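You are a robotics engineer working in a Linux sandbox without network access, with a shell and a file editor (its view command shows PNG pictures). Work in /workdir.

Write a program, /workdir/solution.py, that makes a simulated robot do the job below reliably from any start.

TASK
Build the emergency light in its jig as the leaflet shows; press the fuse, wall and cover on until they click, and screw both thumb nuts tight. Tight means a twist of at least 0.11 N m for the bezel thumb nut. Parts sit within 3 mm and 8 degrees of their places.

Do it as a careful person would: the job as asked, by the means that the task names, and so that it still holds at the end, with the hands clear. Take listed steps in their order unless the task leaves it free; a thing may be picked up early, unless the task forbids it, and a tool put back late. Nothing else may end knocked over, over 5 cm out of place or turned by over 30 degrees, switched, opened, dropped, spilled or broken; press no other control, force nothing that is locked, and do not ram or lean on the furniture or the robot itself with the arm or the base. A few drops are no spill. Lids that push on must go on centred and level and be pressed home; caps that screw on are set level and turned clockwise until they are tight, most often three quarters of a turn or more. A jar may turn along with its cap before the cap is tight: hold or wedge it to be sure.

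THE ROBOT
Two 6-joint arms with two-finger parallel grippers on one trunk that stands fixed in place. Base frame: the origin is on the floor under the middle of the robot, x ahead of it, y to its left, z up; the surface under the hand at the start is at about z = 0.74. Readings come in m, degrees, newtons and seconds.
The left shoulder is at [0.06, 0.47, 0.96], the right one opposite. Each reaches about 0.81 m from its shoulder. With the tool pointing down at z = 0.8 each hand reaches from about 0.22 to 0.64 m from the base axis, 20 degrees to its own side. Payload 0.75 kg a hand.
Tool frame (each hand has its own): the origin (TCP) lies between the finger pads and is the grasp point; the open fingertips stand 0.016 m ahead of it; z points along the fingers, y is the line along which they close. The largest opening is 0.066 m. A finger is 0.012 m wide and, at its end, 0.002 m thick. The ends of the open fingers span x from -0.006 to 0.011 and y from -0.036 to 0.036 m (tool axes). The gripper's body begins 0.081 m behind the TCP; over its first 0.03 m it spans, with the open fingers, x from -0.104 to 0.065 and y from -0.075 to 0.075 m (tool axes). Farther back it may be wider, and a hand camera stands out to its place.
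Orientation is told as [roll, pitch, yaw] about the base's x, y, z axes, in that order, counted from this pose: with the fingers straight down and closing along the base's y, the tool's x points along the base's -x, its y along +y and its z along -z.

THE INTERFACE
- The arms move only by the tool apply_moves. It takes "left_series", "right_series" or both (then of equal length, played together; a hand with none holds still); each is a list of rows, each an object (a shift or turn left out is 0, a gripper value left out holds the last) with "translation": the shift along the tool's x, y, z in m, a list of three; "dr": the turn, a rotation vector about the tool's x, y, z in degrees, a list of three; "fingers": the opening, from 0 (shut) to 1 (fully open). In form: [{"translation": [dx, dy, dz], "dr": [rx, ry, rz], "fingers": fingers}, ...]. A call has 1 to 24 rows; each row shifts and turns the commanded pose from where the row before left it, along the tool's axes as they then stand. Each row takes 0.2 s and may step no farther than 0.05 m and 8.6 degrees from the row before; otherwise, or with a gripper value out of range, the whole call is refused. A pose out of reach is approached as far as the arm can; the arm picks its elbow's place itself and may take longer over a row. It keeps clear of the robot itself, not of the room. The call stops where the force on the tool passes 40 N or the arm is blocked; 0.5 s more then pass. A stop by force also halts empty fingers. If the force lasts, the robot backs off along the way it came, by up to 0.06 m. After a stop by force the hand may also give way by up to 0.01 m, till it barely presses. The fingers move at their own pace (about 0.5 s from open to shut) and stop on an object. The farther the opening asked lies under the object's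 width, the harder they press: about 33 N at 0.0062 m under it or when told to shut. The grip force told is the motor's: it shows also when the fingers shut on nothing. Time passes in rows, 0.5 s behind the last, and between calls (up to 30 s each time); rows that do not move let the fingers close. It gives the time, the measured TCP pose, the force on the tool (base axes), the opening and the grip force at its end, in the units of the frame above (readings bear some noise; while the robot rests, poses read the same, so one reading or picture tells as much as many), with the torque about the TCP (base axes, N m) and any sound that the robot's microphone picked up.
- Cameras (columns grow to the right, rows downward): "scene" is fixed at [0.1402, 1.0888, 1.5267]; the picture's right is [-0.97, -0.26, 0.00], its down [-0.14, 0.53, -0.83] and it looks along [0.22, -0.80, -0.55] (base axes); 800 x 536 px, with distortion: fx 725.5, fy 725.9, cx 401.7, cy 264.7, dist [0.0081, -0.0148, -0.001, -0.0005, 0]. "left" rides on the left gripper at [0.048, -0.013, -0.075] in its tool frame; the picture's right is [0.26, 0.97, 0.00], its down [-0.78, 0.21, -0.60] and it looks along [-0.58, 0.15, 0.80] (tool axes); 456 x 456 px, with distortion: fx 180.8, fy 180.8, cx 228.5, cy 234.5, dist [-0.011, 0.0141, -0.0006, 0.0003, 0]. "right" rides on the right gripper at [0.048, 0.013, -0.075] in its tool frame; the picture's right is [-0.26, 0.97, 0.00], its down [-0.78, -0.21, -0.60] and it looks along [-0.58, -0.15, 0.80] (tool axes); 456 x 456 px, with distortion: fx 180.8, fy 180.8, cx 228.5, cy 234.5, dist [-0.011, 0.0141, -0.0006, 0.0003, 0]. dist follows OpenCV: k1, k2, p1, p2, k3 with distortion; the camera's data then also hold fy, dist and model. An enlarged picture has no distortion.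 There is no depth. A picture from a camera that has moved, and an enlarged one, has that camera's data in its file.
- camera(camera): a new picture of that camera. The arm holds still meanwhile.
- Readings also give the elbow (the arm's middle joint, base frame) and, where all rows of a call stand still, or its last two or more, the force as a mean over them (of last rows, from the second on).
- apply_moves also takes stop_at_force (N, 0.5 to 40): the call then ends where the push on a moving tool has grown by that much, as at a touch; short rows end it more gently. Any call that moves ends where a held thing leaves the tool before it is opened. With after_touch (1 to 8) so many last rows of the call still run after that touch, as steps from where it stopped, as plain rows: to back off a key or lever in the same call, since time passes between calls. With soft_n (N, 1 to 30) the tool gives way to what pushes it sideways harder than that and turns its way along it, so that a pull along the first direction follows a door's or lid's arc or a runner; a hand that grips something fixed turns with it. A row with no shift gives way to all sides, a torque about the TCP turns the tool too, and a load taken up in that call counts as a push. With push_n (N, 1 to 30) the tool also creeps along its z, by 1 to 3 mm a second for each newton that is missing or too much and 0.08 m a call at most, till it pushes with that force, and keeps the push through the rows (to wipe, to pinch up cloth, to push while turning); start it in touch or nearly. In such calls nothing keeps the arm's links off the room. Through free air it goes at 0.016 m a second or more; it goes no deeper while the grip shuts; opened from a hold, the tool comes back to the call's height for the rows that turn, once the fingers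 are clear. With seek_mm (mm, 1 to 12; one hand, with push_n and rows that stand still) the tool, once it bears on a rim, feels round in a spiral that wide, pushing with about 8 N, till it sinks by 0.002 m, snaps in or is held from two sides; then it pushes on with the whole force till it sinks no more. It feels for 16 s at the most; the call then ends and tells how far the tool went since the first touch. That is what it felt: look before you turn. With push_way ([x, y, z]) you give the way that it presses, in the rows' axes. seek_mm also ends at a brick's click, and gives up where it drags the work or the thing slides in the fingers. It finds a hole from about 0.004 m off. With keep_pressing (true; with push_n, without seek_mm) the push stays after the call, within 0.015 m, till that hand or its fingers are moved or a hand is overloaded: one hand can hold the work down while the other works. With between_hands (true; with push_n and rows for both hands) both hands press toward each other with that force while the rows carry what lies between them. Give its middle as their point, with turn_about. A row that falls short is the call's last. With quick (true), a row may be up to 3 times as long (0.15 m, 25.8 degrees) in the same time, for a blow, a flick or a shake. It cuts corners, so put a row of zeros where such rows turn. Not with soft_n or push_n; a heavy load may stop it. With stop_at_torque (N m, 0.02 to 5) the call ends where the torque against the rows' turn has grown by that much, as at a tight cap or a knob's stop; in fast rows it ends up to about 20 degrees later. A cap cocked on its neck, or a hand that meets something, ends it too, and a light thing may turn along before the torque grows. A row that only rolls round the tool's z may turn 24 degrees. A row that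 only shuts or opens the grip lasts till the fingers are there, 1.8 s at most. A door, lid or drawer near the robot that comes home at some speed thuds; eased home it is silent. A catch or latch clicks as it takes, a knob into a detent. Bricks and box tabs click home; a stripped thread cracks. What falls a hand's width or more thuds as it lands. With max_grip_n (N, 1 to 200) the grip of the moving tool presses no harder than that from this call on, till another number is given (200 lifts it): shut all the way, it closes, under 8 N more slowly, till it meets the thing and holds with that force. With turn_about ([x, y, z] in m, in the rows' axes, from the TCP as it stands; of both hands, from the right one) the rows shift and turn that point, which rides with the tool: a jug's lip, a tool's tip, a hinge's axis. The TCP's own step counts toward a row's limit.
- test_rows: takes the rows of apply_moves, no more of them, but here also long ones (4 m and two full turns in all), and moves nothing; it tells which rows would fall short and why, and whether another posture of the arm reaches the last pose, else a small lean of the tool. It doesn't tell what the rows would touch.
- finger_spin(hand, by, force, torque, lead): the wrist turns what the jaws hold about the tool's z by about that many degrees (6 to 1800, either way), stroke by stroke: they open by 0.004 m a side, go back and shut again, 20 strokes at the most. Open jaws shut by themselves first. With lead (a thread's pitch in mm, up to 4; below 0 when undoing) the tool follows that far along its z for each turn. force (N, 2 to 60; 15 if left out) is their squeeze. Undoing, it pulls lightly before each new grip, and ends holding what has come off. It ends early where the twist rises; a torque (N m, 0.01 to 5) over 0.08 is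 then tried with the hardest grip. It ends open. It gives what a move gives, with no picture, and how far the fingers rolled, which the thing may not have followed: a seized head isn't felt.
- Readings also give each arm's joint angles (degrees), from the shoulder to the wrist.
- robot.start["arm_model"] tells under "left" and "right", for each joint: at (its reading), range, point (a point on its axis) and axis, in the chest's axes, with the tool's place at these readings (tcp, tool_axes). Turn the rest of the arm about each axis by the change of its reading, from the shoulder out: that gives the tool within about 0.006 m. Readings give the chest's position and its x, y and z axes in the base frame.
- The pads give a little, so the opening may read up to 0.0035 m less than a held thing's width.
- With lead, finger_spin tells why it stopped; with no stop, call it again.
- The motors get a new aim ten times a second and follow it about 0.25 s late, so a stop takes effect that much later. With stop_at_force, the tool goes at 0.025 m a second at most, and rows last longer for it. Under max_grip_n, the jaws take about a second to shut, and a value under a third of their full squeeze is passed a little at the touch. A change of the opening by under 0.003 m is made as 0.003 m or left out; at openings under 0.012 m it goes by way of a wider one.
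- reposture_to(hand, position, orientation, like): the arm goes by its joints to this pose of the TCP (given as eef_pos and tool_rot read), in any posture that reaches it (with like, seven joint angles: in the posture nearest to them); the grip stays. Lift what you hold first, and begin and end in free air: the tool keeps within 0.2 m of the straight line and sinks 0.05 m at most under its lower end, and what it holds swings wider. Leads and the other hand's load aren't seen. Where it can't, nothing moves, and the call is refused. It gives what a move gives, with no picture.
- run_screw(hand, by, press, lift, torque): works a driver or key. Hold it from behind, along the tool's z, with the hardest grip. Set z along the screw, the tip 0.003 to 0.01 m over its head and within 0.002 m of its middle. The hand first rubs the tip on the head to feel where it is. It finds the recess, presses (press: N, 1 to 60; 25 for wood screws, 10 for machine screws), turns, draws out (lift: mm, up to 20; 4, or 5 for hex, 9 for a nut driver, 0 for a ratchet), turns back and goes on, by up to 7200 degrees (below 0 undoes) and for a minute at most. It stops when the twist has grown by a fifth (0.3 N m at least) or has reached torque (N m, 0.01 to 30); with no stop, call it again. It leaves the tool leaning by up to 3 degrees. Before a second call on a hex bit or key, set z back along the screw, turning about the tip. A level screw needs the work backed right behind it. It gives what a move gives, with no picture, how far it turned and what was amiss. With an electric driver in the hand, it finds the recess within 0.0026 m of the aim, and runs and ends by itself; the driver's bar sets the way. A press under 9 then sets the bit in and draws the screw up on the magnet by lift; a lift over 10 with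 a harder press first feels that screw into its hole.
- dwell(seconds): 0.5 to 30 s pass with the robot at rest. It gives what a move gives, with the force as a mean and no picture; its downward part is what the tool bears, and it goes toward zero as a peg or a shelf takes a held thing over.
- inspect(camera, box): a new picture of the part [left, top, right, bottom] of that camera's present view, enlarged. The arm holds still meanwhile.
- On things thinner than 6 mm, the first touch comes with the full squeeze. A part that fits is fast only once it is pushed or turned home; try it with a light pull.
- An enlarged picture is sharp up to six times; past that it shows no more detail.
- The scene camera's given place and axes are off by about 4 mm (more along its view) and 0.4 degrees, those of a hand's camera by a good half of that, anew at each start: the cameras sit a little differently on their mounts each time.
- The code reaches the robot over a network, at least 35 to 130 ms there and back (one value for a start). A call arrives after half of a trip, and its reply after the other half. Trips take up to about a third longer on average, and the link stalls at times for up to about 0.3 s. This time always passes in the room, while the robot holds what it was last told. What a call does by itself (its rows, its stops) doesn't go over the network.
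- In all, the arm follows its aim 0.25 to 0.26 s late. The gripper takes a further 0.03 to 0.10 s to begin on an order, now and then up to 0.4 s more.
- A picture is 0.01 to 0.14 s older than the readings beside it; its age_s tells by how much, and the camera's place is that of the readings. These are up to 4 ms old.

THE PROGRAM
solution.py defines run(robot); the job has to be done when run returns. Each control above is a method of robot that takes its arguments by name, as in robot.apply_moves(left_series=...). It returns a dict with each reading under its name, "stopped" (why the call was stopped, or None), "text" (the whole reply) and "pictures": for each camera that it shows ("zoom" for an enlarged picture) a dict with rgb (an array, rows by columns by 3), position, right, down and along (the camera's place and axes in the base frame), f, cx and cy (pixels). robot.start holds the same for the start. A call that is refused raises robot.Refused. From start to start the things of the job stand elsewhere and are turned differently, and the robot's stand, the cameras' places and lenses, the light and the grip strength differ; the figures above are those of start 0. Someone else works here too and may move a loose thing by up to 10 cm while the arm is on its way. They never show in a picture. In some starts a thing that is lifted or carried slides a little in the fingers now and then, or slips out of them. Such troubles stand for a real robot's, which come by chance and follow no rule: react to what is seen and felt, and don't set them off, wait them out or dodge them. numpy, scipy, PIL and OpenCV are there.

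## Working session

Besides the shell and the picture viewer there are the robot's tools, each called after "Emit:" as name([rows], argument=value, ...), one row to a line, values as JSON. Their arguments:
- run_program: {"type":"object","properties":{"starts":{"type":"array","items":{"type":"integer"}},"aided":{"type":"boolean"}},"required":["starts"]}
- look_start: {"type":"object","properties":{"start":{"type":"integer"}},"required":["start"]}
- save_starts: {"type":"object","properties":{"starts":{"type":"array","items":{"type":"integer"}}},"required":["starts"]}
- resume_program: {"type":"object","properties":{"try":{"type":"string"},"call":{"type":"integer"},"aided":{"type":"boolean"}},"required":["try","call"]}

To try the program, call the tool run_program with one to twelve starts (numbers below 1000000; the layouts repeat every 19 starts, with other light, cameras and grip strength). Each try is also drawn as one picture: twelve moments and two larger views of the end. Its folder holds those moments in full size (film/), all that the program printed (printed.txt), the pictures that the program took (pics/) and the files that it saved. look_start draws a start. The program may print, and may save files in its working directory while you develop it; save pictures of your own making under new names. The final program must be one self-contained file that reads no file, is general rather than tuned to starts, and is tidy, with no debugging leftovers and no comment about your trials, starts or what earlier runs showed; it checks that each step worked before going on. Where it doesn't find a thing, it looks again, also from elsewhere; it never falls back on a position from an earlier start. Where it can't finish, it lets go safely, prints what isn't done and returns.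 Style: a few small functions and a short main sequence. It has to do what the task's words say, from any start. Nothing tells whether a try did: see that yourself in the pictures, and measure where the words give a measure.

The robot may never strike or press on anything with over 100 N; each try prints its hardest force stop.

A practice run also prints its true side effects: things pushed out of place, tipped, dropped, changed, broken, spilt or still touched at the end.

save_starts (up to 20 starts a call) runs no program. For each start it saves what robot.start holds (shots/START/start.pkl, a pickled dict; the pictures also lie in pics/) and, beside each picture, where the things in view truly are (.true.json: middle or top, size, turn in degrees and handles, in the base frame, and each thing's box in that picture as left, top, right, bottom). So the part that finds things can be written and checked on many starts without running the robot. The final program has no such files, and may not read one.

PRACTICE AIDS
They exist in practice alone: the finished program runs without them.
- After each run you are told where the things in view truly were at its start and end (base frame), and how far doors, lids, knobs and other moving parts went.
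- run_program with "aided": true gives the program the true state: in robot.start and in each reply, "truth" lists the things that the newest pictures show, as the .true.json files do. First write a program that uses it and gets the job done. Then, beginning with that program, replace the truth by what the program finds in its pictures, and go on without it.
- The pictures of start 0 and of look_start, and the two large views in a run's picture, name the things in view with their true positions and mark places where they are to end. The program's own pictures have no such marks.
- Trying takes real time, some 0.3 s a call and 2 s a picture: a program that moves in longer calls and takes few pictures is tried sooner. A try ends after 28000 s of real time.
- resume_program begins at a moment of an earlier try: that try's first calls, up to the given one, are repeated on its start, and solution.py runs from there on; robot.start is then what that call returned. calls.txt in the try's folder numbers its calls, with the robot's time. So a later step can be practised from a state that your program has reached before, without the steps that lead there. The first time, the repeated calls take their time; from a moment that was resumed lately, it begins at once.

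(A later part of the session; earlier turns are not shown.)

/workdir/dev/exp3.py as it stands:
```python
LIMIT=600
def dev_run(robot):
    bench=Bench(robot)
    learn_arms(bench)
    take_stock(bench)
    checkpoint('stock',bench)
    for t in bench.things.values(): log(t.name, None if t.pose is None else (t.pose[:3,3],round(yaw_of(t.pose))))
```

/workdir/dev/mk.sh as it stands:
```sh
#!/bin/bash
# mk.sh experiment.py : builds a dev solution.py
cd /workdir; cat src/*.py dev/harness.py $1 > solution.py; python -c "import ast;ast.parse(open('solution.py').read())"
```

```bash
cd /workdir && cat dev/lib.py && cat runs/009_start0/log.txt | cut -c1-220 | tail -150
```

```text
import sys,glob,pickle,json,time
for f in ['a_geom','b_vision','c_parts','d_chain']: exec(open(f'/workdir/src/{f}.py').read())
from PIL import Image
np.set_printoptions(precision=2,suppress=True,linewidth=170)
def cam_of(c):
    R=np.c_[c['right'],c['down'],c['along']];u,_,vt=np.linalg.svd(R)
    return pose(*(np.array(c['position'])*1000),rot=u@vt)
def overlay(view,items,scale=1,gamma=0.7,crop=None,size=None):
    im=(255*(view.rgb/255.)**gamma).astype(np.uint8)
    pts=[]
    for it in items:
        shape,T=it[:2];others=it[2] if len(it)>2 else NOTHING
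        P,w=edge_points(view,shape,T,others,most=3000);pts.append(view.pixels(moved(T,P)))
    o=np.zeros(2)
    if crop:
        lo,hi=pts[0].min(0),pts[0].max(0);c=(lo+hi)/2;h=max(hi-lo)/2*crop
        o=c-h;scale=size/(2*h)
        im=cv2.warpAffine(im,np.array([[scale,0,-o[0]*scale],[0,scale,-o[1]*scale]]),(size,size),flags=cv2.INTER_CUBIC)
    elif scale!=1: im=cv2.warpAffine(im,np.array([[scale,0,0],[0,scale,0.]]),tuple((view.size*scale).astype(int)),flags=cv2.INTER_CUBIC)
    im=np.ascontiguousarray(im)
    for uv,col in zip(pts,[(255,0,255),(255,255,0),(0,255,255),(255,128,0)]*5):
        for u in (uv-o)*scale: cv2.circle(im,(int(u[0]*16),int(u[1]*16)),12,col,-1,cv2.LINE_AA,4)
    return im
def grid(ims,cols,out='/tmp/a.png'):
    ims=list(ims)
    while len(ims)%cols: ims.append(ims[0]*0)
    Image.fromarray(np.vstack([np.hstack(ims[i:i+cols]) for i in range(0,len(ims),cols)])).save(out)
def shift_search(view,shape,T,reach,others=NOTHING):
    P,w=edge_points(view,shape,T,others);uv,n=project_edges(view,T,P,w)
    gx=cv2.Sobel(view.tone,-1,1,0)/4;gy=cv2.Sobel(view.tone,-1,0,1)/4
    a=(gx*gx-gy*gy).sum(2);b=(2*gx*gy).sum(2);m=(gx*gx+gy*gy).sum(2);m=m+8*np.median(m)
    G=cv2.GaussianBlur(np.dstack([a/m,b/m]),(0,0),1.5)
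    G=np.pad(G,((reach,reach),(reach,reach),(0,0)));S=0
    for (u,v),(nx,ny) in zip(np.round(uv).astype(int),n):
        S=S+G[v:v+2*reach+1,u:u+2*reach+1]@np.float32([nx*nx-ny*ny,2*nx*ny])
    j,i=np.unravel_index(S.argmax(),S.shape);d=np.array([i,j])-reach
    c=moved(T,P).mean(0);c2=c+np.r_[d*c[2]/view.f,0]
    ax=np.cross(unit(c),unit(c2))
    return twist(np.r_[0,0,0,np.degrees(ax)])@T,S.max()/len(P)
def ortho(view,T,origin,ex,ey,w,h,ppm):
    """picture of the plane through origin (part frame), w x h mm"""
    X,Y=np.meshgrid(np.arange(-w/2,w/2,1/ppm),np.arange(h/2,-h/2,-1/ppm))
    P=np.array(origin)+X[...,None]*np.array(ex)+Y[...,None]*np.array(ey)
    im=cv2.remap((255*(view.rgb/255.)**0.7).astype(np.uint8),view.pixels(moved(T,P)).astype(np.float32),None,cv2.INTER_CUBIC)
    ov=im.copy();st=10 if w>70 else 5
    for x in range(-int(w/2/st)*st,int(w/2)+1,st):
        u=int((x+w/2)*ppm);cv2.line(ov,(u,0),(u,im.shape[0]),(0,0,255),1);cv2.putText(im,str(x),(u+2,10),0,0.35,(0,0,0))
    for y in range(-int(h/2/st)*st,int(h/2)+1,st):
        v=int((h/2-y)*ppm);cv2.line(ov,(0,v),(im.shape[1],v),(0,0,255),1);cv2.putText(im,str(y),(0,v-2),0,0.35,(0,0,0))
    return cv2.addWeighted(im,0.7,ov,0.3,0)
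def scatter(x,y,c=None,title='',w=260,h=220):
    im=np.full((h,w,3),255,np.uint8);x,y=np.array(x,float),np.array(y,float)
    lo=np.array([x.min(),y.min()]);hi=np.array([x.max(),y.max()])+1e-9;f=lambda p:(int(10+(p[0]-lo[0])/(hi[0]-lo[0])*(w-20)),int(h-10-(p[1]-lo[1])/(hi[1]-lo[1])*(h-40)))
    cv2.line(im,f((0,lo[1])),f((0,hi[1])),(200,200,200));cv2.line(im,f((lo[0],0)),f((hi[0],0)),(200,200,200))
    col=cv2.applyColorMap(np.uint8(255-255*(np.array(c)-min(c))/(np.ptp(c)+1e-9)),cv2.COLORMAP_JET)[:,0] if c is not None else np.zeros((len(x),3))
    for p,k in zip(zip(x,y),col): cv2.circle(im,f(p),2,[int(a) for a in k],-1)
    cv2.putText(im,title,(2,10),0,.38,(0,0,0));cv2.putText(im,'x %.2f..%.2f y %.2f..%.2f'%(lo[0],hi[0],lo[1],hi[1]),(2,24),0,.38,(0,0,0));im[:,-1]=0;im[-1]=0
    return im
[146 199]    held [0.82, 0.82] [-0.07  0.03 -0.05  0.21  0.23  0.17]
[147 201]    settle [ 1.84  0.15 -0.05  0.48 -0.47 -0.12]
[148 202]    settle [-0.51 -0.23 -2.32 -0.19  0.09 -0.02]
[151 204]   fit#79 work m=0.72 n=729 d=[-0.13 -0.09  0.03  0.15 -0.07 -0.06]
[151 204]   fit#80 held black contact m=0.81 n=208 d=[ 0.1  -0.14 -0.05 -0.2  -0.07 -0.1 ]
[151 204]    held [0.81, 0.82] [ 0.28 -0.2  -0.23 -0.21  0.06 -0.25]
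[151 204]    settle [-1.25 -1.24 -5.64 -0.43  0.53  0.2 ]
[152 205]    settle [ 0.23 -0.6  -0.63 -0.04  0.33  0.14]
[153 206]    settle [ 0.58  1.79  2.2   0.22 -0.46 -0.11]
[154 207]    settle [-1.14 -0.51  0.97 -0.07 -0.19 -0.07]
[156 210]   INSERT black contact [ 1.01  0.3   0.45 -0.34 -0.34 -0.05] [5.0, 4.2, 6.5]
[157 210]   fit#81 work m=0.74 n=664 d=[-0.25  0.08 -0.15  0.1  -0.04 -0.04]
[157 210]   fit#82 held black contact m=0.83 n=173 d=[-0.42 -0.01  0.05 -0.02  0.53 -0.01]
[157 210]    held [0.83, 0.81] [-1.78  0.11  0.6  -0.16  1.45 -0.  ]
[160 213]   fit#83 work m=0.69 n=887 d=[-0.51 -0.23  0.03  0.13 -0.06 -0.03]
[160 213]   fit#84 black contact m=0.90 n=237 d=[ 0.11  0.41  0.17 -0.06  0.18 -0.01]
[160 213] CHECKPOINT red contact call 160
[169 228] PLAN red contact right cost 0.6 direct inf lean 10 grasp [ 0.    0.   27.87] 90 to [388. -44. 742.] -30 stretch [427, 504] room [[8, 8], [8, 8]]
[171 231]   fit#85 red contact m=0.81 n=276 d=[ 0.8  -0.   -0.36  0.11  0.03  0.5 ]
[173 232]   fit#86 red contact m=0.84 n=346 d=[ 0.09  0.17 -0.63  0.08  0.1  -0.01]
[173 232]    settle [-0.65  0.6  -5.34  0.36  0.06  0.11]
[174 234]    settle [0.61 0.85 0.24 0.09 0.08 0.06]
[176 236]    settle [ 0.23 -0.36 -1.48 -0.02  0.27 -0.25]
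[177 236]   fit#87 red contact m=0.88 n=346 d=[ 0.05  0.07 -0.22  0.04  0.06  0.  ]
[178 237]   gripped red contact gap 12.7 width 13.7 slip [-0.18 -0.46  1.45  0.    0.2   0.22] 33.4
[178 237] CHECKPOINT held red contact call 178
[181 241]   fit#88 work m=0.62 n=790 d=[ 0.01 -0.1   0.77  0.06  0.07  0.01]
[181 241]   fit#89 held red contact m=0.80 n=225 d=[ 0.29  0.11  0.17 -0.26 -0.29 -0.12]
[181 241]    held [0.8, 0.81] [ 0.36  0.07  0.08 -0.45 -0.38 -0.43]
[182 242]    settle [-0.23 -0.14 -1.06  0.35  0.19  0.14]
[184 244]   fit#90 work m=0.75 n=263 d=[ 0.53  0.24 -0.25 -0.07  0.   -0.06]
[184 244]   fit#91 held red contact m=0.82 n=255 d=[ 0.01  0.01 -0.03 -0.02 -0.09 -0.07]
[184 244]    held [0.82, 0.82] [ 0.02  0.03 -0.09 -0.07 -0.06 -0.19]
[184 244]    settle [ 1.22 -0.51 -4.82 -0.3   0.31 -0.38]
[185 245]    settle [ 1.25 -0.01  0.94  0.18 -0.07 -0.14]
[186 246]    settle [-0.44 -0.93  0.63  0.01  0.03 -0.04]
[187 247]    settle [ 0.03  0.49  0.93  0.16 -0.29  0.12]
[189 250]   INSERT red contact [ 0.1   0.39 -2.15 -0.19 -0.03  0.03] [1.3, 0.3, 3.8]
[190 250]   fit#92 work m=0.69 n=90 d=[-0.16 -0.95 -0.31 -0.08  0.    0.02]
[190 250]   fit#93 held red contact m=0.82 n=278 d=[-0.   -0.23 -0.06 -0.31 -0.01 -0.05]
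[190 250]    held [0.82, 0.83] [ 0.05 -0.59 -0.23 -1.11 -0.06 -0.28]
[193 254]   fit#94 work m=0.87 n=76 d=[ 0.16  0.05  0.   -0.03 -0.   -0.01]
[193 254]   fit#95 red contact m=0.83 n=316 d=[-0.18 -0.48 -2.46  0.07 -0.15 -0.24]
[193 254] CHECKPOINT board call 193
[193 254] PLAN board right cost 2.2 direct 2.2 lean 25 grasp [-7.   -2.2  16.11] 180 to [461.04   4.65 757.3 ] -91 stretch [379, 561] room [[8, 8], [4, 8]]
[195 256]   fit#96 board m=0.75 n=365 d=[ 1.52 -1.    0.03  0.05  0.    0.58]
[197 258]   fit#97 board m=0.79 n=452 d=[0.12 0.31 0.28 0.02 0.01 0.03]
[197 258]    settle [ 0.08  0.03 -3.42  0.06 -0.08  0.27]
[198 259]    settle [1.13 0.38 0.37 0.22 0.04 0.12]
[200 261]    settle [ 0.05 -0.87 -2.3  -0.15 -0.08 -0.22]
[201 262]    settle [-1.86 -0.32  0.21 -0.08  0.29 -0.15]
[203 263]   fit#98 board m=0.81 n=439 d=[ 0.16 -0.17  0.14  0.07  0.06 -0.03]
[204 264]   gripped board gap 6.7 width 7.1 slip [-1.33  0.83 -0.55  0.26 -0.29 -0.21] 33.2
[204 264] CHECKPOINT held board call 204
[207 268]   fit#99 work m=0.62 n=1184 d=[-0.23  0.06  0.02  0.19  0.03 -0.07]
[207 268]   fit#100 held board m=0.70 n=327 d=[ 0.09  0.09  0.1  -0.52  0.25  0.95]
[207 268]    held [0.7, 0.71] [ 0.25 -0.07  0.56 -0.59  0.79  1.27]
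[208 269]    settle [-0.67 -0.12 -2.35  0.14 -0.25  0.1 ]
[209 270]    settle [ 0.98  1.02  3.25  0.25 -0.16  0.15]
[212 273]   fit#101 work m=0.68 n=820 d=[-0.14 -0.03  0.28  0.16  0.05 -0.07]
[212 273]   fit#102 held board m=0.77 n=374 d=[-0.07 -0.01 -0.04 -0.15  0.15  0.33]
[212 273]    held [0.77, 0.77] [-0.13 -0.04 -0.08 -0.21  0.17  0.44]
[212 273]    settle [-1.75 -1.01 -7.41 -0.55  0.33 -0.41]
[213 274]    settle [-0.57 -0.4  -0.55 -0.04  0.38  0.01]
[214 275]    settle [ 1.18 -0.08  2.27  0.03 -0.09  0.01]
[215 276]    settle [ 1.06  0.86  2.99 -0.09 -0.44 -0.05]
[217 278]   INSERT board [-0.52 -0.49  1.01 -0.16  0.27  0.13] [-10.2, -11.3, 8.0]
[218 278]   fit#103 work m=0.76 n=501 d=[-0.01  0.28  0.3   0.08  0.03 -0.03]
[218 278]   fit#104 held board m=0.75 n=345 d=[ 0.26 -0.14  0.08 -0.21 -0.29 -0.  ]
[218 278]    held [0.75, 0.76] [ 0.97 -0.38  0.68 -0.35 -0.63 -0.04]
[221 282]   fit#105 work m=0.68 n=892 d=[-0.29  0.06  0.22  0.13  0.04 -0.01]
[221 282]   fit#106 board m=0.71 n=402 d=[-0.03 -0.55  0.7   0.15  0.02 -0.  ]
[221 282] CHECKPOINT relay call 221
[221 282] PLAN relay right cost 3.4 direct 3.4 lean 30 grasp [ 0.   0.  14.5] 180 to [494.     5.8  757.39] -91 stretch [311, 570] room [[8, 8], [4, 8]]
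[223 285]   fit#107 relay m=0.91 n=236 d=[ 1.29 -1.3  -0.96 -0.02  0.11  0.41]
[225 287]   fit#108 relay m=0.89 n=331 d=[-0.16  0.17  0.52  0.14  0.07 -0.13]
[225 287]    settle [ 1.13  0.45 -0.44  0.06  0.12 -0.11]
[226 288]    settle [ 2.26  0.54  0.77  0.28 -0.01 -0.14]
[228 290]    settle [-2.18  0.17 -1.96 -0.18 -0.13  0.31]
[229 291]    settle [-0.81 -1.23 -0.15 -0.19  0.13 -0.24]
[231 292]   fit#109 relay m=0.86 n=259 d=[ 0.21  0.04  0.2  -0.05  0.15  0.  ]
[232 293]   gripped relay gap 26.2 width 27.2 slip [-0.52 -0.27 -0.79  0.2   0.01  0.29] 33.6
[232 293] CHECKPOINT held relay call 232
[235 297]   fit#110 work m=0.62 n=790 d=[-0.26  0.    0.08  0.17 -0.05 -0.02]
[235 297]   fit#111 held relay m=0.86 n=206 d=[ 0.37 -0.01  0.45 -0.19 -1.85 -0.02]
[235 297]    held [0.86, 0.87] [ 0.5  -0.04  0.47 -0.29 -2.12 -0.01]
[236 299]    settle [ 0.47  1.09  1.06  0.65 -0.32  0.08]
[237 300]    settle [ 0.92 -0.05  2.03  0.36 -0.21 -0.07]
[240 302]   fit#112 work m=0.77 n=347 d=[ 0.02 -0.29  0.71  0.03  0.03  0.05]
[240 302]   fit#113 held relay m=0.85 n=214 d=[ 0.26 -0.08  0.24 -0.1  -0.08  0.06]
[240 302]    held [0.85, 0.87] [ 0.41 -0.08  0.38 -0.01 -0.01  0.07]
[240 302]    settle [-1.47  0.88 -5.01 -0.14  0.24 -0.02]
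[241 303]    settle [ 1.78  0.24  1.77  0.33 -0.08 -0.1 ]
[242 304]    settle [ 0.71  0.3   2.76  0.23 -0.16 -0.05]
[243 305]    settle [-1.18 -0.86 -0.51 -0.36  0.04 -0.24]
[245 308]   INSERT relay [-0.98  0.12  0.86 -0.32 -0.03  0.05] [-4.9, -4.7, 6.8]
[246 308]   fit#114 work m=0.82 n=618 d=[ 0.03  0.01  0.49  0.01 -0.03  0.08]
[246 308]   fit#115 held relay m=0.84 n=196 d=[-0.13 -0.01  0.17 -0.04  0.39 -0.07]
[246 308]    held [0.84, 0.84] [-0.14 -0.01  0.21  0.    0.49 -0.1 ]
[249 312]   fit#116 work m=0.65 n=1306 d=[ 0.16 -0.12  0.65  0.06 -0.06 -0.03]
[249 312]   fit#117 relay m=0.88 n=223 d=[-0.78  0.39 -0.12  0.24 -0.93  0.1 ]
[249 312] CHECKPOINT fuse call 249
[249 312] PLAN fuse right cost 1.7 direct 1.7 lean 15 grasp [ 0.    0.   14.29] 0 to [464.47 -33.4  758.  ] 89 stretch [294, 558] room [[8, 8], [4, 8]]
[253 318]   fit#118 fuse m=0.87 n=313 d=[-1.89  0.51  0.07  0.09  0.16  0.13]
[255 319]   fit#119 fuse m=0.90 n=359 d=[0.18 0.23 0.   0.07 0.01 0.03]
[255 319]    settle [-1.45 -0.01 -4.34  0.11  0.12 -0.1 ]
[256 320]    settle [ 0.64 -0.15  0.59 -0.23  0.3   0.18]
[257 322]    settle [ 0.94  0.15 -0.66 -0.09 -0.08  0.08]
[258 322]    settle [-0.37 -0.24 -0.26 -0.09 -0.08  0.08]
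[259 322]   fit#120 fuse m=0.83 n=350 d=[ 0.22 -0.03 -0.17  0.04  0.05 -0.06]
[260 324]   gripped fuse gap 9.9 width 10.7 slip [-0.52  0.83  0.43  0.02  0.22 -0.  ] 32.5
[260 324] CHECKPOINT held fuse call 260
[264 329]   fit#121 work m=0.75 n=793 d=[-0.02 -0.04  0.61  0.14  0.05  0.01]
[264 329]   fit#122 held fuse m=0.88 n=255 d=[ 0.11  0.13  0.23  0.4  -0.91 -0.1 ]
[264 329]    held [0.88, 0.88] [-0.31  0.25  0.96  0.43 -1.47 -0.14]
[266 331]   fit#123 work m=0.75 n=528 d=[ 0.03 -0.08  0.49  0.11  0.02  0.02]
[266 331]   fit#124 held fuse m=0.88 n=286 d=[ 0.05  0.06  0.15  0.07 -0.38 -0.12]
[266 331]    held [0.88, 0.88] [-0.2   0.1   0.59  0.   -0.67 -0.41]
[266 331]    settle [ 0.59  0.15 -1.85 -0.78 -0.18  0.31]
[267 332]    settle [0.1  0.05 1.08 0.2  0.03 0.05]
[268 334]   INSERT fuse [ 1.24  0.2   5.73 -0.03  0.   -0.15] [-3.1, -2.9, 13.3]
[269 334]   fit#125 work m=0.75 n=919 d=[-0.21  0.11  0.59  0.08 -0.    0.04]
[269 334]   fit#126 held fuse m=0.88 n=274 d=[-0.24  0.03  0.14  0.01  0.35 -0.07]
[269 334]    held [0.88, 0.88] [-1.39  0.18  0.96 -0.05  1.38 -0.6 ]
[272 338]   fit#127 work m=0.71 n=1249 d=[-0.22 -0.41  0.76  0.09  0.03  0.07]
[272 338]   fit#128 fuse m=0.61 n=299 d=[ 0.93 -0.74  3.03  1.86  0.26  0.09]
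[272 338] CHECKPOINT capacitor call 272
[272 338] PLAN capacitor right cost 1.5 direct 1.5 lean 15 grasp [ 0.    0.   14.29] 0 to [493.28 -31.3  757.94] 30 stretch [298, 567] room [[8, 8], [4, 8]]
[274 342]   fit#129 capacitor m=0.93 n=425 d=[-1.8   0.59  0.01  0.01 -0.09 -0.06]
[276 343]   fit#130 capacitor m=0.93 n=481 d=[ 0.09  0.06  0.34  0.02  0.02 -0.04]
[276 343]    settle [ 0.22  0.16  0.18  0.03 -0.08  0.32]
[277 345]    settle [ 1.27  0.19 -1.6   0.05 -0.    0.21]
[278 346]    settle [ 1.89  0.63  1.52  0.16 -0.02 -0.39]
[280 346]   fit#131 capacitor m=0.90 n=482 d=[-0.2  -0.11 -0.29  0.02 -0.11  0.32]
[281 348]   gripped capacitor gap 14.4 width 16 slip [-0.28  0.42 -1.92 -0.18  0.49 -0.18] 32.8
[281 348] CHECKPOINT held capacitor call 281
[284 352]   fit#132 work m=0.70 n=585 d=[ 0.18  0.07  0.63  0.01 -0.04 -0.05]
[284 352]   fit#133 held capacitor m=0.89 n=377 d=[ 0.23 -0.06  0.14  0.04 -0.5   0.  ]
[284 352]    held [0.89, 0.89] [ 0.26 -0.07  0.18  0.01 -0.65 -0.03]
[286 354]   fit#134 work m=0.70 n=475 d=[-0.04 -0.1   0.52  0.01 -0.06 -0.03]
[286 354]   fit#135 held capacitor m=0.88 n=405 d=[ 0.06  0.01  0.01  0.02 -0.13 -0.01]
[286 354]    held [0.88, 0.88] [ 0.1   0.02 -0.01  0.03 -0.17 -0.04]
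[286 354]    settle [-0.68 -0.02 -0.44 -0.11  0.11  0.18]
[287 355]    settle [-0.03  0.04  0.54  0.2  -0.25  0.24]
[288 357]   INSERT capacitor [ 1.24  0.45  0.17  0.03 -0.19  0.17] [0.1, 0.4, 11.1]
[289 357]   fit#136 work m=0.71 n=403 d=[-0.13 -0.09  0.68 -0.06 -0.03  0.  ]
[289 357]   fit#137 held capacitor m=0.91 n=365 d=[-0.11 -0.    0.06  0.    0.13  0.  ]
[289 357]    held [0.91, 0.91] [-0.68  0.11  0.4   0.1   0.64  0.  ]
[292 360]   fit#138 work m=0.66 n=766 d=[-0.06 -0.13  0.74  0.03 -0.03 -0.01]
[292 360]   fit#139 capacitor m=0.87 n=421 d=[-0.    0.33  0.52 -0.1  -0.13  0.  ]
```

View /workdir/start0/pics/000_scene.png

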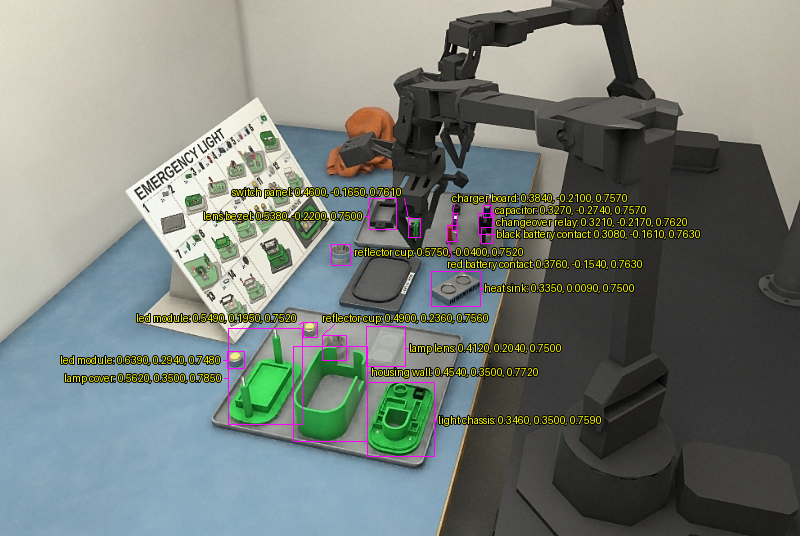

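```bash
cd /workdir && dev/mk.sh dev/exp3.py
```

```text
(no output)
```

Emit:
run_program(starts=[1,2,3,4,5,6,7,8,9], aided=true)

```text
start 1: the program ran to its end; ended at 109 s after 93 calls; force stops 0; side effects: none; picture: runs/013_start1/film.png
truly, at the start (base frame, m): light chassis middle [0.345, 0.338, 0.759], turned -90.0 degrees; heat sink middle [0.334, 0.192, 0.754], turned -90.0 degrees; lamp lens middle [0.41, 0.191, 0.75], turned -90.0 degrees; reflector cup middle [0.488, 0.223, 0.756], turned -90.0 degrees; led module middle [0.65, 0.311, 0.748], turned 176.0 degrees; reflector cup middle [0.488, 0.159, 0.756], turned -90.0 degrees; led module middle [0.564, 0.158, 0.752], turned -90.0 degrees; lens bezel middle [0.559, -0.224, 0.75], turned -81.0 degrees; red battery contact middle [0.394, -0.167, 0.763], turned -81.0 degrees; black battery contact middle [0.327, -0.177, 0.763], turned -81.0 degrees; changeover relay middle [0.342, -0.233, 0.762], turned -81.0 degrees; charger board middle [0.405, -0.223, 0.757], turned -81.0 degrees; capacitor middle [0.351, -0.289, 0.757], turned -81.0 degrees; switch panel middle [0.478, -0.174, 0.761], turned -81.0 degrees; socket panel middle [0.486, -0.245, 0.761], turned -81.0 degrees; housing wall middle [0.453, 0.337, 0.772], turned -90.0 degrees
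truly, at the end (base frame, m): light chassis middle [0.345, 0.338, 0.759], turned -90.0 degrees; heat sink middle [0.334, 0.192, 0.754], turned -90.0 degrees; lamp lens middle [0.41, 0.191, 0.75], turned -90.0 degrees; reflector cup middle [0.488, 0.223, 0.756], turned -90.0 degrees; led module middle [0.65, 0.311, 0.748], turned 176.0 degrees; reflector cup middle [0.488, 0.159, 0.756], turned -90.0 degrees; led module middle [0.564, 0.158, 0.752], turned -90.0 degrees; lens bezel middle [0.559, -0.224, 0.75], turned -81.0 degrees; red battery contact middle [0.394, -0.167, 0.763], turned -81.0 degrees; black battery contact middle [0.327, -0.177, 0.763], turned -81.0 degrees; changeover relay middle [0.342, -0.233, 0.762], turned -81.0 degrees; charger board middle [0.405, -0.223, 0.757], turned -81.0 degrees; capacitor middle [0.351, -0.289, 0.757], turned -81.0 degrees; housing wall middle [0.453, 0.337, 0.772], turned -90.0 degrees; lamp cover middle [0.561, 0.336, 0.785], turned -90.0 degrees; cartridge fuse middle [0.359, -0.34, 0.756], turned -81.0 degrees
END calls 93 clock 108.3 real 236 cpu 48

start 2: the program ran to its end; ended at 104 s after 91 calls; force stops 0; side effects: none; picture: runs/013_start2/film.png
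truly, at the start (base frame, m): light chassis middle [0.296, 0.3, 0.759], turned -90.0 degrees; heat sink middle [0.286, 0.154, 0.754], turned -90.0 degrees; lamp lens middle [0.362, 0.154, 0.75], turned -90.0 degrees; reflector cup middle [0.44, 0.186, 0.756], turned -90.0 degrees; led module middle [0.592, 0.258, 0.748], turned -44.0 degrees; reflector cup middle [0.296, 0.049, 0.752], turned -41.0 degrees; led module middle [0.519, 0.201, 0.752], turned 152.0 degrees; lens bezel middle [0.498, -0.353, 0.75], turned 8.0 degrees; red battery contact middle [0.357, -0.196, 0.763], turned -90.0 degrees; black battery contact middle [0.289, -0.196, 0.763], turned -90.0 degrees; changeover relay middle [0.296, -0.253, 0.762], turned -90.0 degrees; charger board middle [0.36, -0.253, 0.757], turned -90.0 degrees; capacitor middle [0.296, -0.31, 0.757], turned -90.0 degrees; switch panel middle [0.44, -0.216, 0.761], turned -90.0 degrees; socket panel middle [0.437, -0.288, 0.761], turned -90.0 degrees; housing wall middle [0.404, 0.3, 0.772], turned -90.0 degrees
truly, at the end (base frame, m): light chassis middle [0.296, 0.3, 0.759], turned -90.0 degrees; heat sink middle [0.286, 0.154, 0.754], turned -90.0 degrees; lamp lens middle [0.362, 0.154, 0.75], turned -90.0 degrees; reflector cup middle [0.44, 0.186, 0.756], turned -90.0 degrees; led module middle [0.592, 0.258, 0.748], turned -44.0 degrees; reflector cup middle [0.296, 0.049, 0.752], turned -41.0 degrees; led module middle [0.519, 0.201, 0.752], turned 152.0 degrees; lens bezel middle [0.498, -0.353, 0.75], turned 8.0 degrees; red battery contact middle [0.357, -0.196, 0.763], turned -90.0 degrees; black battery contact middle [0.289, -0.196, 0.763], turned -90.0 degrees; changeover relay middle [0.296,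 -0.253, 0.762], turned -90.0 degrees; charger board middle [0.36, -0.253, 0.757], turned -90.0 degrees; capacitor middle [0.296, -0.31, 0.757], turned -90.0 degrees; switch panel middle [0.44, -0.216, 0.761], turned -90.0 degrees; socket panel middle [0.437, -0.288, 0.761], turned -90.0 degrees; housing wall middle [0.404, 0.3, 0.772], turned -90.0 degrees
END calls 91 clock 103.8 real 232 cpu 48

start 3: the program ran to its end; ended at 111 s after 93 calls; force stops 0; side effects: none; picture: runs/013_start3/film.png
truly, at the start (base frame, m): light chassis middle [0.296, 0.346, 0.759], turned -90.0 degrees; heat sink middle [0.286, 0.2, 0.754], turned -90.0 degrees; lamp lens middle [0.302, 0.003, 0.746], turned 35.0 degrees; reflector cup middle [0.44, 0.232, 0.756], turned -90.0 degrees; led module middle [0.492, 0.226, 0.752], turned -18.0 degrees; reflector cup middle [0.353, 0.188, 0.756], turned -96.0 degrees; led module middle [0.516, 0.167, 0.752], turned -90.0 degrees; lens bezel middle [0.501, -0.235, 0.75], turned -87.0 degrees; red battery contact middle [0.342, -0.162, 0.763], turned -87.0 degrees; black battery contact middle [0.274, -0.166, 0.763], turned -87.0 degrees; changeover relay middle [0.284, -0.222, 0.762], turned -87.0 degrees; charger board middle [0.348, -0.219, 0.757], turned -87.0 degrees; capacitor middle [0.287, -0.279, 0.757], turned -87.0 degrees; switch panel middle [0.425, -0.177, 0.761], turned -87.0 degrees; socket panel middle [0.426, -0.249, 0.761], turned -87.0 degrees; housing wall middle [0.404, 0.346, 0.772], turned -90.0 degrees
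truly, at the end (base frame, m): light chassis middle [0.296, 0.346, 0.759], turned -90.0 degrees; heat sink middle [0.286, 0.2, 0.754], turned -90.0 degrees; lamp lens middle [0.302, 0.003, 0.746], turned 35.0 degrees; reflector cup middle [0.44, 0.232, 0.756], turned -90.0 degrees; led module middle [0.492, 0.226, 0.752], turned -18.0 degrees; reflector cup middle [0.353, 0.188, 0.756], turned -96.0 degrees; led module middle [0.516, 0.167, 0.752], turned -90.0 degrees; lens bezel middle [0.501, -0.235, 0.75], turned -87.0 degrees; red battery contact middle [0.342, -0.162, 0.763], turned -87.0 degrees; black battery contact middle [0.274, -0.166, 0.763], turned -87.0 degrees; changeover relay middle [0.284, -0.222, 0.762], turned -87.0 degrees; charger board middle [0.348, -0.219, 0.757], turned -87.0 degrees; capacitor middle [0.287, -0.279, 0.757], turned -87.0 degrees; switch panel middle [0.425, -0.177, 0.761], turned -87.0 degrees; socket panel middle [0.426, -0.249, 0.761], turned -87.0 degrees; housing wall middle [0.404, 0.346, 0.772], turned -90.0 degrees
END calls 93 clock 110.4 real 229 cpu 48

start 4: the program ran to its end; ended at 106 s after 92 calls; force stops 0; side effects: none; picture: runs/013_start4/film.png
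truly, at the start (base frame, m): light chassis middle [0.296, 0.3, 0.759], turned -90.0 degrees; heat sink middle [0.286, 0.154, 0.754], turned -90.0 degrees; lamp lens middle [0.543, 0.023, 0.746], turned 157.0 degrees; reflector cup middle [0.44, 0.186, 0.756], turned -90.0 degrees; led module middle [0.666, 0.273, 0.748], turned 88.0 degrees; reflector cup middle [0.378, 0.119, 0.756], turned 46.0 degrees; led module middle [0.619, 0.271, 0.748], turned -87.0 degrees; lens bezel middle [0.493, -0.271, 0.75], turned -89.0 degrees; red battery contact middle [0.337, -0.192, 0.763], turned -89.0 degrees; black battery contact middle [0.269, -0.194, 0.763], turned -89.0 degrees; changeover relay middle [0.276, -0.251, 0.762], turned -89.0 degrees; charger board middle [0.34, -0.249, 0.757], turned -89.0 degrees; capacitor middle [0.278, -0.308, 0.757], turned -89.0 degrees; switch panel middle [0.419, -0.21, 0.761], turned -89.0 degrees; socket panel middle [0.418, -0.283, 0.761], turned -89.0 degrees; housing wall middle [0.404, 0.3, 0.772], turned -90.0 degrees
truly, at the end (base frame, m): light chassis middle [0.296, 0.3, 0.759], turned -90.0 degrees; heat sink middle [0.286, 0.154, 0.754], turned -90.0 degrees; lamp lens middle [0.543, 0.023, 0.746], turned 157.0 degrees; reflector cup middle [0.44, 0.186, 0.756], turned -90.0 degrees; led module middle [0.666, 0.273, 0.748], turned 88.0 degrees; reflector cup middle [0.378, 0.119, 0.756], turned 46.0 degrees; led module middle [0.619, 0.271, 0.748], turned -87.0 degrees; lens bezel middle [0.493, -0.271, 0.75], turned -89.0 degrees; red battery contact middle [0.337, -0.192, 0.763], turned -89.0 degrees; black battery contact middle [0.269, -0.194, 0.763], turned -89.0 degrees; changeover relay middle [0.276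, -0.251, 0.762], turned -89.0 degrees; charger board middle [0.34, -0.249, 0.757], turned -89.0 degrees; capacitor middle [0.278, -0.308, 0.757], turned -89.0 degrees; switch panel middle [0.419, -0.21, 0.761], turned -89.0 degrees; socket panel middle [0.418, -0.283, 0.761], turned -89.0 degrees; housing wall middle [0.404, 0.3, 0.772], turned -90.0 degrees
END calls 92 clock 106.2 real 214 cpu 47

start 5: the program ran to its end; ended at 109 s after 93 calls; force stops 0; side effects: none; picture: runs/013_start5/film.png
truly, at the start (base frame, m): light chassis middle [0.346, 0.35, 0.759], turned -90.0 degrees; heat sink middle [0.346, -0.033, 0.75], turned 31.0 degrees; lamp lens middle [0.362, 0.088, 0.746], turned 57.0 degrees; reflector cup middle [0.49, 0.236, 0.756], turned -90.0 degrees; led module middle [0.573, 0.248, 0.752], turned -80.0 degrees; reflector cup middle [0.6, 0.068, 0.752], turned 130.0 degrees; led module middle [0.598, 0.168, 0.752], turned -32.0 degrees; lens bezel middle [0.551, -0.228, 0.75], turned -89.0 degrees; red battery contact middle [0.395, -0.149, 0.763], turned -89.0 degrees; black battery contact middle [0.327, -0.15, 0.763], turned -89.0 degrees; changeover relay middle [0.334, -0.207, 0.762], turned -89.0 degrees; charger board middle [0.398, -0.206, 0.757], turned -89.0 degrees; capacitor middle [0.335, -0.264, 0.757], turned -89.0 degrees; switch panel middle [0.477, -0.167, 0.761], turned -89.0 degrees; socket panel middle [0.476, -0.239, 0.761], turned -89.0 degrees; housing wall middle [0.454, 0.35, 0.772], turned -90.0 degrees
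truly, at the end (base frame, m): light chassis middle [0.346, 0.35, 0.759], turned -90.0 degrees; heat sink middle [0.346, -0.033, 0.75], turned 31.0 degrees; lamp lens middle [0.362, 0.088, 0.746], turned 57.0 degrees; reflector cup middle [0.49, 0.236, 0.756], turned -90.0 degrees; led module middle [0.573, 0.248, 0.752], turned -80.0 degrees; reflector cup middle [0.6, 0.068, 0.752], turned 130.0 degrees; led module middle [0.598, 0.168, 0.752], turned -32.0 degrees; lens bezel middle [0.551, -0.228, 0.75], turned -89.0 degrees; red battery contact middle [0.395, -0.149, 0.763], turned -89.0 degrees; black battery contact middle [0.327, -0.15, 0.763], turned -89.0 degrees; changeover relay middle [0.334, -0.207, 0.762], turned -89.0 degrees; charger board middle [0.398, -0.206, 0.757], turned -89.0 degrees; capacitor middle [0.335, -0.264, 0.757], turned -89.0 degrees; switch panel middle [0.477, -0.167, 0.761], turned -89.0 degrees; socket panel middle [0.476, -0.239, 0.761], turned -89.0 degrees; housing wall middle [0.454, 0.35, 0.772], turned -90.0 degrees
END calls 93 clock 108.5 real 236 cpu 45

start 6: the program ran to its end; ended at 101 s after 92 calls; force stops 0; side effects: none; picture: runs/013_start6/film.png
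truly, at the start (base frame, m): light chassis middle [0.296, 0.3, 0.759], turned -90.0 degrees; heat sink middle [0.286, 0.154, 0.754], turned -90.0 degrees; lamp lens middle [0.362, 0.154, 0.75], turned -90.0 degrees; reflector cup middle [0.44, 0.186, 0.756], turned -90.0 degrees; led module middle [0.591, 0.173, 0.748], turned 177.0 degrees; reflector cup middle [0.44, 0.122, 0.756], turned -90.0 degrees; led module middle [0.497, 0.14, 0.752], turned 61.0 degrees; lens bezel middle [0.507, -0.283, 0.75], turned -86.0 degrees; red battery contact middle [0.348, -0.211, 0.763], turned -86.0 degrees; black battery contact middle [0.28, -0.215, 0.763], turned -86.0 degrees; changeover relay middle [0.29, -0.271, 0.762], turned -86.0 degrees; charger board middle [0.354, -0.267, 0.757], turned -86.0 degrees; capacitor middle [0.294, -0.328, 0.757], turned -86.0 degrees; switch panel middle [0.431, -0.226, 0.761], turned -86.0 degrees; socket panel middle [0.433, -0.298, 0.761], turned -86.0 degrees; housing wall middle [0.404, 0.3, 0.772], turned -90.0 degrees
truly, at the end (base frame, m): light chassis middle [0.296, 0.3, 0.759], turned -90.0 degrees; heat sink middle [0.286, 0.154, 0.754], turned -90.0 degrees; lamp lens middle [0.362, 0.154, 0.75], turned -90.0 degrees; reflector cup middle [0.44, 0.186, 0.756], turned -90.0 degrees; led module middle [0.591, 0.173, 0.748], turned 177.0 degrees; reflector cup middle [0.44, 0.122, 0.756], turned -90.0 degrees; led module middle [0.497, 0.14, 0.752], turned 61.0 degrees; lens bezel middle [0.507, -0.283, 0.75], turned -86.0 degrees; red battery contact middle [0.348, -0.211, 0.763], turned -86.0 degrees; black battery contact middle [0.28, -0.215, 0.763], turned -86.0 degrees; changeover relay middle [0.29, -0.271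, 0.762], turned -86.0 degrees; charger board middle [0.354, -0.267, 0.757], turned -86.0 degrees; capacitor middle [0.294, -0.328, 0.757], turned -86.0 degrees; switch panel middle [0.431, -0.226, 0.761], turned -86.0 degrees; socket panel middle [0.433, -0.298, 0.761], turned -86.0 degrees; housing wall middle [0.404, 0.3, 0.772], turned -90.0 degrees
END calls 92 clock 101.0 real 236 cpu 48

start 7: the program ran to its end; ended at 103 s after 92 calls; force stops 0; side effects: none; picture: runs/013_start7/film.png
truly, at the start (base frame, m): light chassis middle [0.346, 0.3, 0.759], turned -90.0 degrees; heat sink middle [0.383, 0.159, 0.754], turned 120.0 degrees; lamp lens middle [0.331, -0.019, 0.746], turned 66.0 degrees; reflector cup middle [0.49, 0.186, 0.756], turned -90.0 degrees; led module middle [0.638, 0.2, 0.748], turned 111.0 degrees; reflector cup middle [0.593, -0.042, 0.752], turned -124.0 degrees; led module middle [0.546, 0.115, 0.752], turned 22.0 degrees; lens bezel middle [0.54, -0.276, 0.75], turned -84.0 degrees; red battery contact middle [0.378, -0.21, 0.763], turned -84.0 degrees; black battery contact middle [0.311, -0.217, 0.763], turned -84.0 degrees; changeover relay middle [0.323, -0.273, 0.762], turned -84.0 degrees; charger board middle [0.386, -0.267, 0.757], turned -84.0 degrees; capacitor middle [0.329, -0.33, 0.757], turned -84.0 degrees; switch panel middle [0.462, -0.222, 0.761], turned -84.0 degrees; socket panel middle [0.466, -0.294, 0.761], turned -84.0 degrees; housing wall middle [0.454, 0.3, 0.772], turned -90.0 degrees
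truly, at the end (base frame, m): light chassis middle [0.346, 0.3, 0.759], turned -90.0 degrees; heat sink middle [0.383, 0.159, 0.754], turned 120.0 degrees; lamp lens middle [0.331, -0.019, 0.746], turned 66.0 degrees; reflector cup middle [0.49, 0.186, 0.756], turned -90.0 degrees; led module middle [0.638, 0.2, 0.748], turned 111.0 degrees; reflector cup middle [0.593, -0.042, 0.752], turned -124.0 degrees; led module middle [0.546, 0.115, 0.752], turned 22.0 degrees; lens bezel middle [0.54, -0.276, 0.75], turned -84.0 degrees; red battery contact middle [0.378, -0.21, 0.763], turned -84.0 degrees; black battery contact middle [0.311, -0.217, 0.763], turned -84.0 degrees; changeover relay middle [0.323, -0.273, 0.762], turned -84.0 degrees; charger board middle [0.386, -0.267, 0.757], turned -84.0 degrees; capacitor middle [0.329, -0.33, 0.757], turned -84.0 degrees; switch panel middle [0.462, -0.222, 0.761], turned -84.0 degrees; socket panel middle [0.466, -0.294, 0.761], turned -84.0 degrees; housing wall middle [0.454, 0.3, 0.772], turned -90.0 degrees
END calls 92 clock 102.8 real 241 cpu 47

start 8: the program ran to its end; ended at 112 s after 92 calls; force stops 0; side effects: none; picture: runs/013_start8/film.png
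truly, at the start (base frame, m): light chassis middle [0.396, 0.35, 0.759], turned -90.0 degrees; heat sink middle [0.397, 0.08, 0.75], turned 16.0 degrees; lamp lens middle [0.391, 0.22, 0.75], turned -178.0 degrees; reflector cup middle [0.54, 0.236, 0.756], turned -90.0 degrees; led module middle [0.608, 0.213, 0.752], turned -105.0 degrees; reflector cup middle [0.646, 0.06, 0.752], turned 143.0 degrees; led module middle [0.684, 0.324, 0.748], turned -1.0 degrees; lens bezel middle [0.588, -0.226, 0.75], turned -84.0 degrees; red battery contact middle [0.426, -0.159, 0.763], turned -84.0 degrees; black battery contact middle [0.358, -0.166, 0.763], turned -84.0 degrees; changeover relay middle [0.371, -0.222, 0.762], turned -84.0 degrees; charger board middle [0.434, -0.216, 0.757], turned -84.0 degrees; capacitor middle [0.376, -0.279, 0.757], turned -84.0 degrees; switch panel middle [0.51, -0.171, 0.761], turned -84.0 degrees; socket panel middle [0.514, -0.243, 0.761], turned -84.0 degrees; housing wall middle [0.504, 0.35, 0.772], turned -90.0 degrees
truly, at the end (base frame, m): light chassis middle [0.396, 0.35, 0.759], turned -90.0 degrees; heat sink middle [0.397, 0.08, 0.75], turned 16.0 degrees; lamp lens middle [0.391, 0.22, 0.75], turned -178.0 degrees; reflector cup middle [0.54, 0.236, 0.756], turned -90.0 degrees; led module middle [0.608, 0.213, 0.752], turned -105.0 degrees; reflector cup middle [0.646, 0.06, 0.752], turned 143.0 degrees; led module middle [0.684, 0.324, 0.748], turned -1.0 degrees; lens bezel middle [0.588, -0.226, 0.75], turned -84.0 degrees; red battery contact middle [0.426, -0.159, 0.763], turned -84.0 degrees; black battery contact middle [0.358, -0.166, 0.763], turned -84.0 degrees; changeover relay middle [0.371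, -0.222, 0.762], turned -84.0 degrees; charger board middle [0.434, -0.216, 0.757], turned -84.0 degrees; capacitor middle [0.376, -0.279, 0.757], turned -84.0 degrees; switch panel middle [0.51, -0.171, 0.761], turned -84.0 degrees; socket panel middle [0.514, -0.243, 0.761], turned -84.0 degrees; housing wall middle [0.504, 0.35, 0.772], turned -90.0 degrees
END calls 92 clock 111.7 real 243 cpu 47

start 9: the program ran to its end; ended at 106 s after 91 calls; force stops 0; side effects: none; picture: runs/013_start9/film.png
truly, at the start (base frame, m): light chassis middle [0.346, 0.3, 0.759], turned -90.0 degrees; heat sink middle [0.597, 0.019, 0.75], turned -26.0 degrees; lamp lens middle [0.412, 0.154, 0.75], turned -90.0 degrees; reflector cup middle [0.49, 0.186, 0.756], turned -90.0 degrees; led module middle [0.631, 0.12, 0.748], turned 164.0 degrees; reflector cup middle [0.352, 0.031, 0.752], turned -174.0 degrees; led module middle [0.643, 0.267, 0.748], turned 162.0 degrees; lens bezel middle [0.563, -0.353, 0.75], turned -70.0 degrees; red battery contact middle [0.4, -0.211, 0.763], turned -86.0 degrees; black battery contact middle [0.332, -0.216, 0.763], turned -86.0 degrees; changeover relay middle [0.343, -0.272, 0.762], turned -86.0 degrees; charger board middle [0.407, -0.268, 0.757], turned -86.0 degrees; capacitor middle [0.346, -0.329, 0.757], turned -86.0 degrees; switch panel middle [0.484, -0.226, 0.761], turned -86.0 degrees; socket panel middle [0.486, -0.298, 0.761], turned -86.0 degrees; housing wall middle [0.454, 0.3, 0.772], turned -90.0 degrees
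truly, at the end (base frame, m): light chassis middle [0.346, 0.3, 0.759], turned -90.0 degrees; heat sink middle [0.597, 0.019, 0.75], turned -26.0 degrees; lamp lens middle [0.412, 0.154, 0.75], turned -90.0 degrees; reflector cup middle [0.49, 0.186, 0.756], turned -90.0 degrees; led module middle [0.631, 0.12, 0.748], turned 164.0 degrees; reflector cup middle [0.352, 0.031, 0.752], turned -174.0 degrees; led module middle [0.643, 0.267, 0.748], turned 162.0 degrees; lens bezel middle [0.563, -0.353, 0.75], turned -70.0 degrees; red battery contact middle [0.4, -0.211, 0.763], turned -86.0 degrees; black battery contact middle [0.332, -0.216, 0.763], turned -86.0 degrees; changeover relay middle [0.343, -0.272, 0.762], turned -86.0 degrees; charger board middle [0.407, -0.268, 0.757], turned -86.0 degrees; capacitor middle [0.346, -0.329, 0.757], turned -86.0 degrees; switch panel middle [0.484, -0.226, 0.761], turned -86.0 degrees; socket panel middle [0.486, -0.298, 0.761], turned -86.0 degrees; housing wall middle [0.454, 0.3, 0.772], turned -90.0 degrees
END calls 91 clock 105.8 real 220 cpu 46
```

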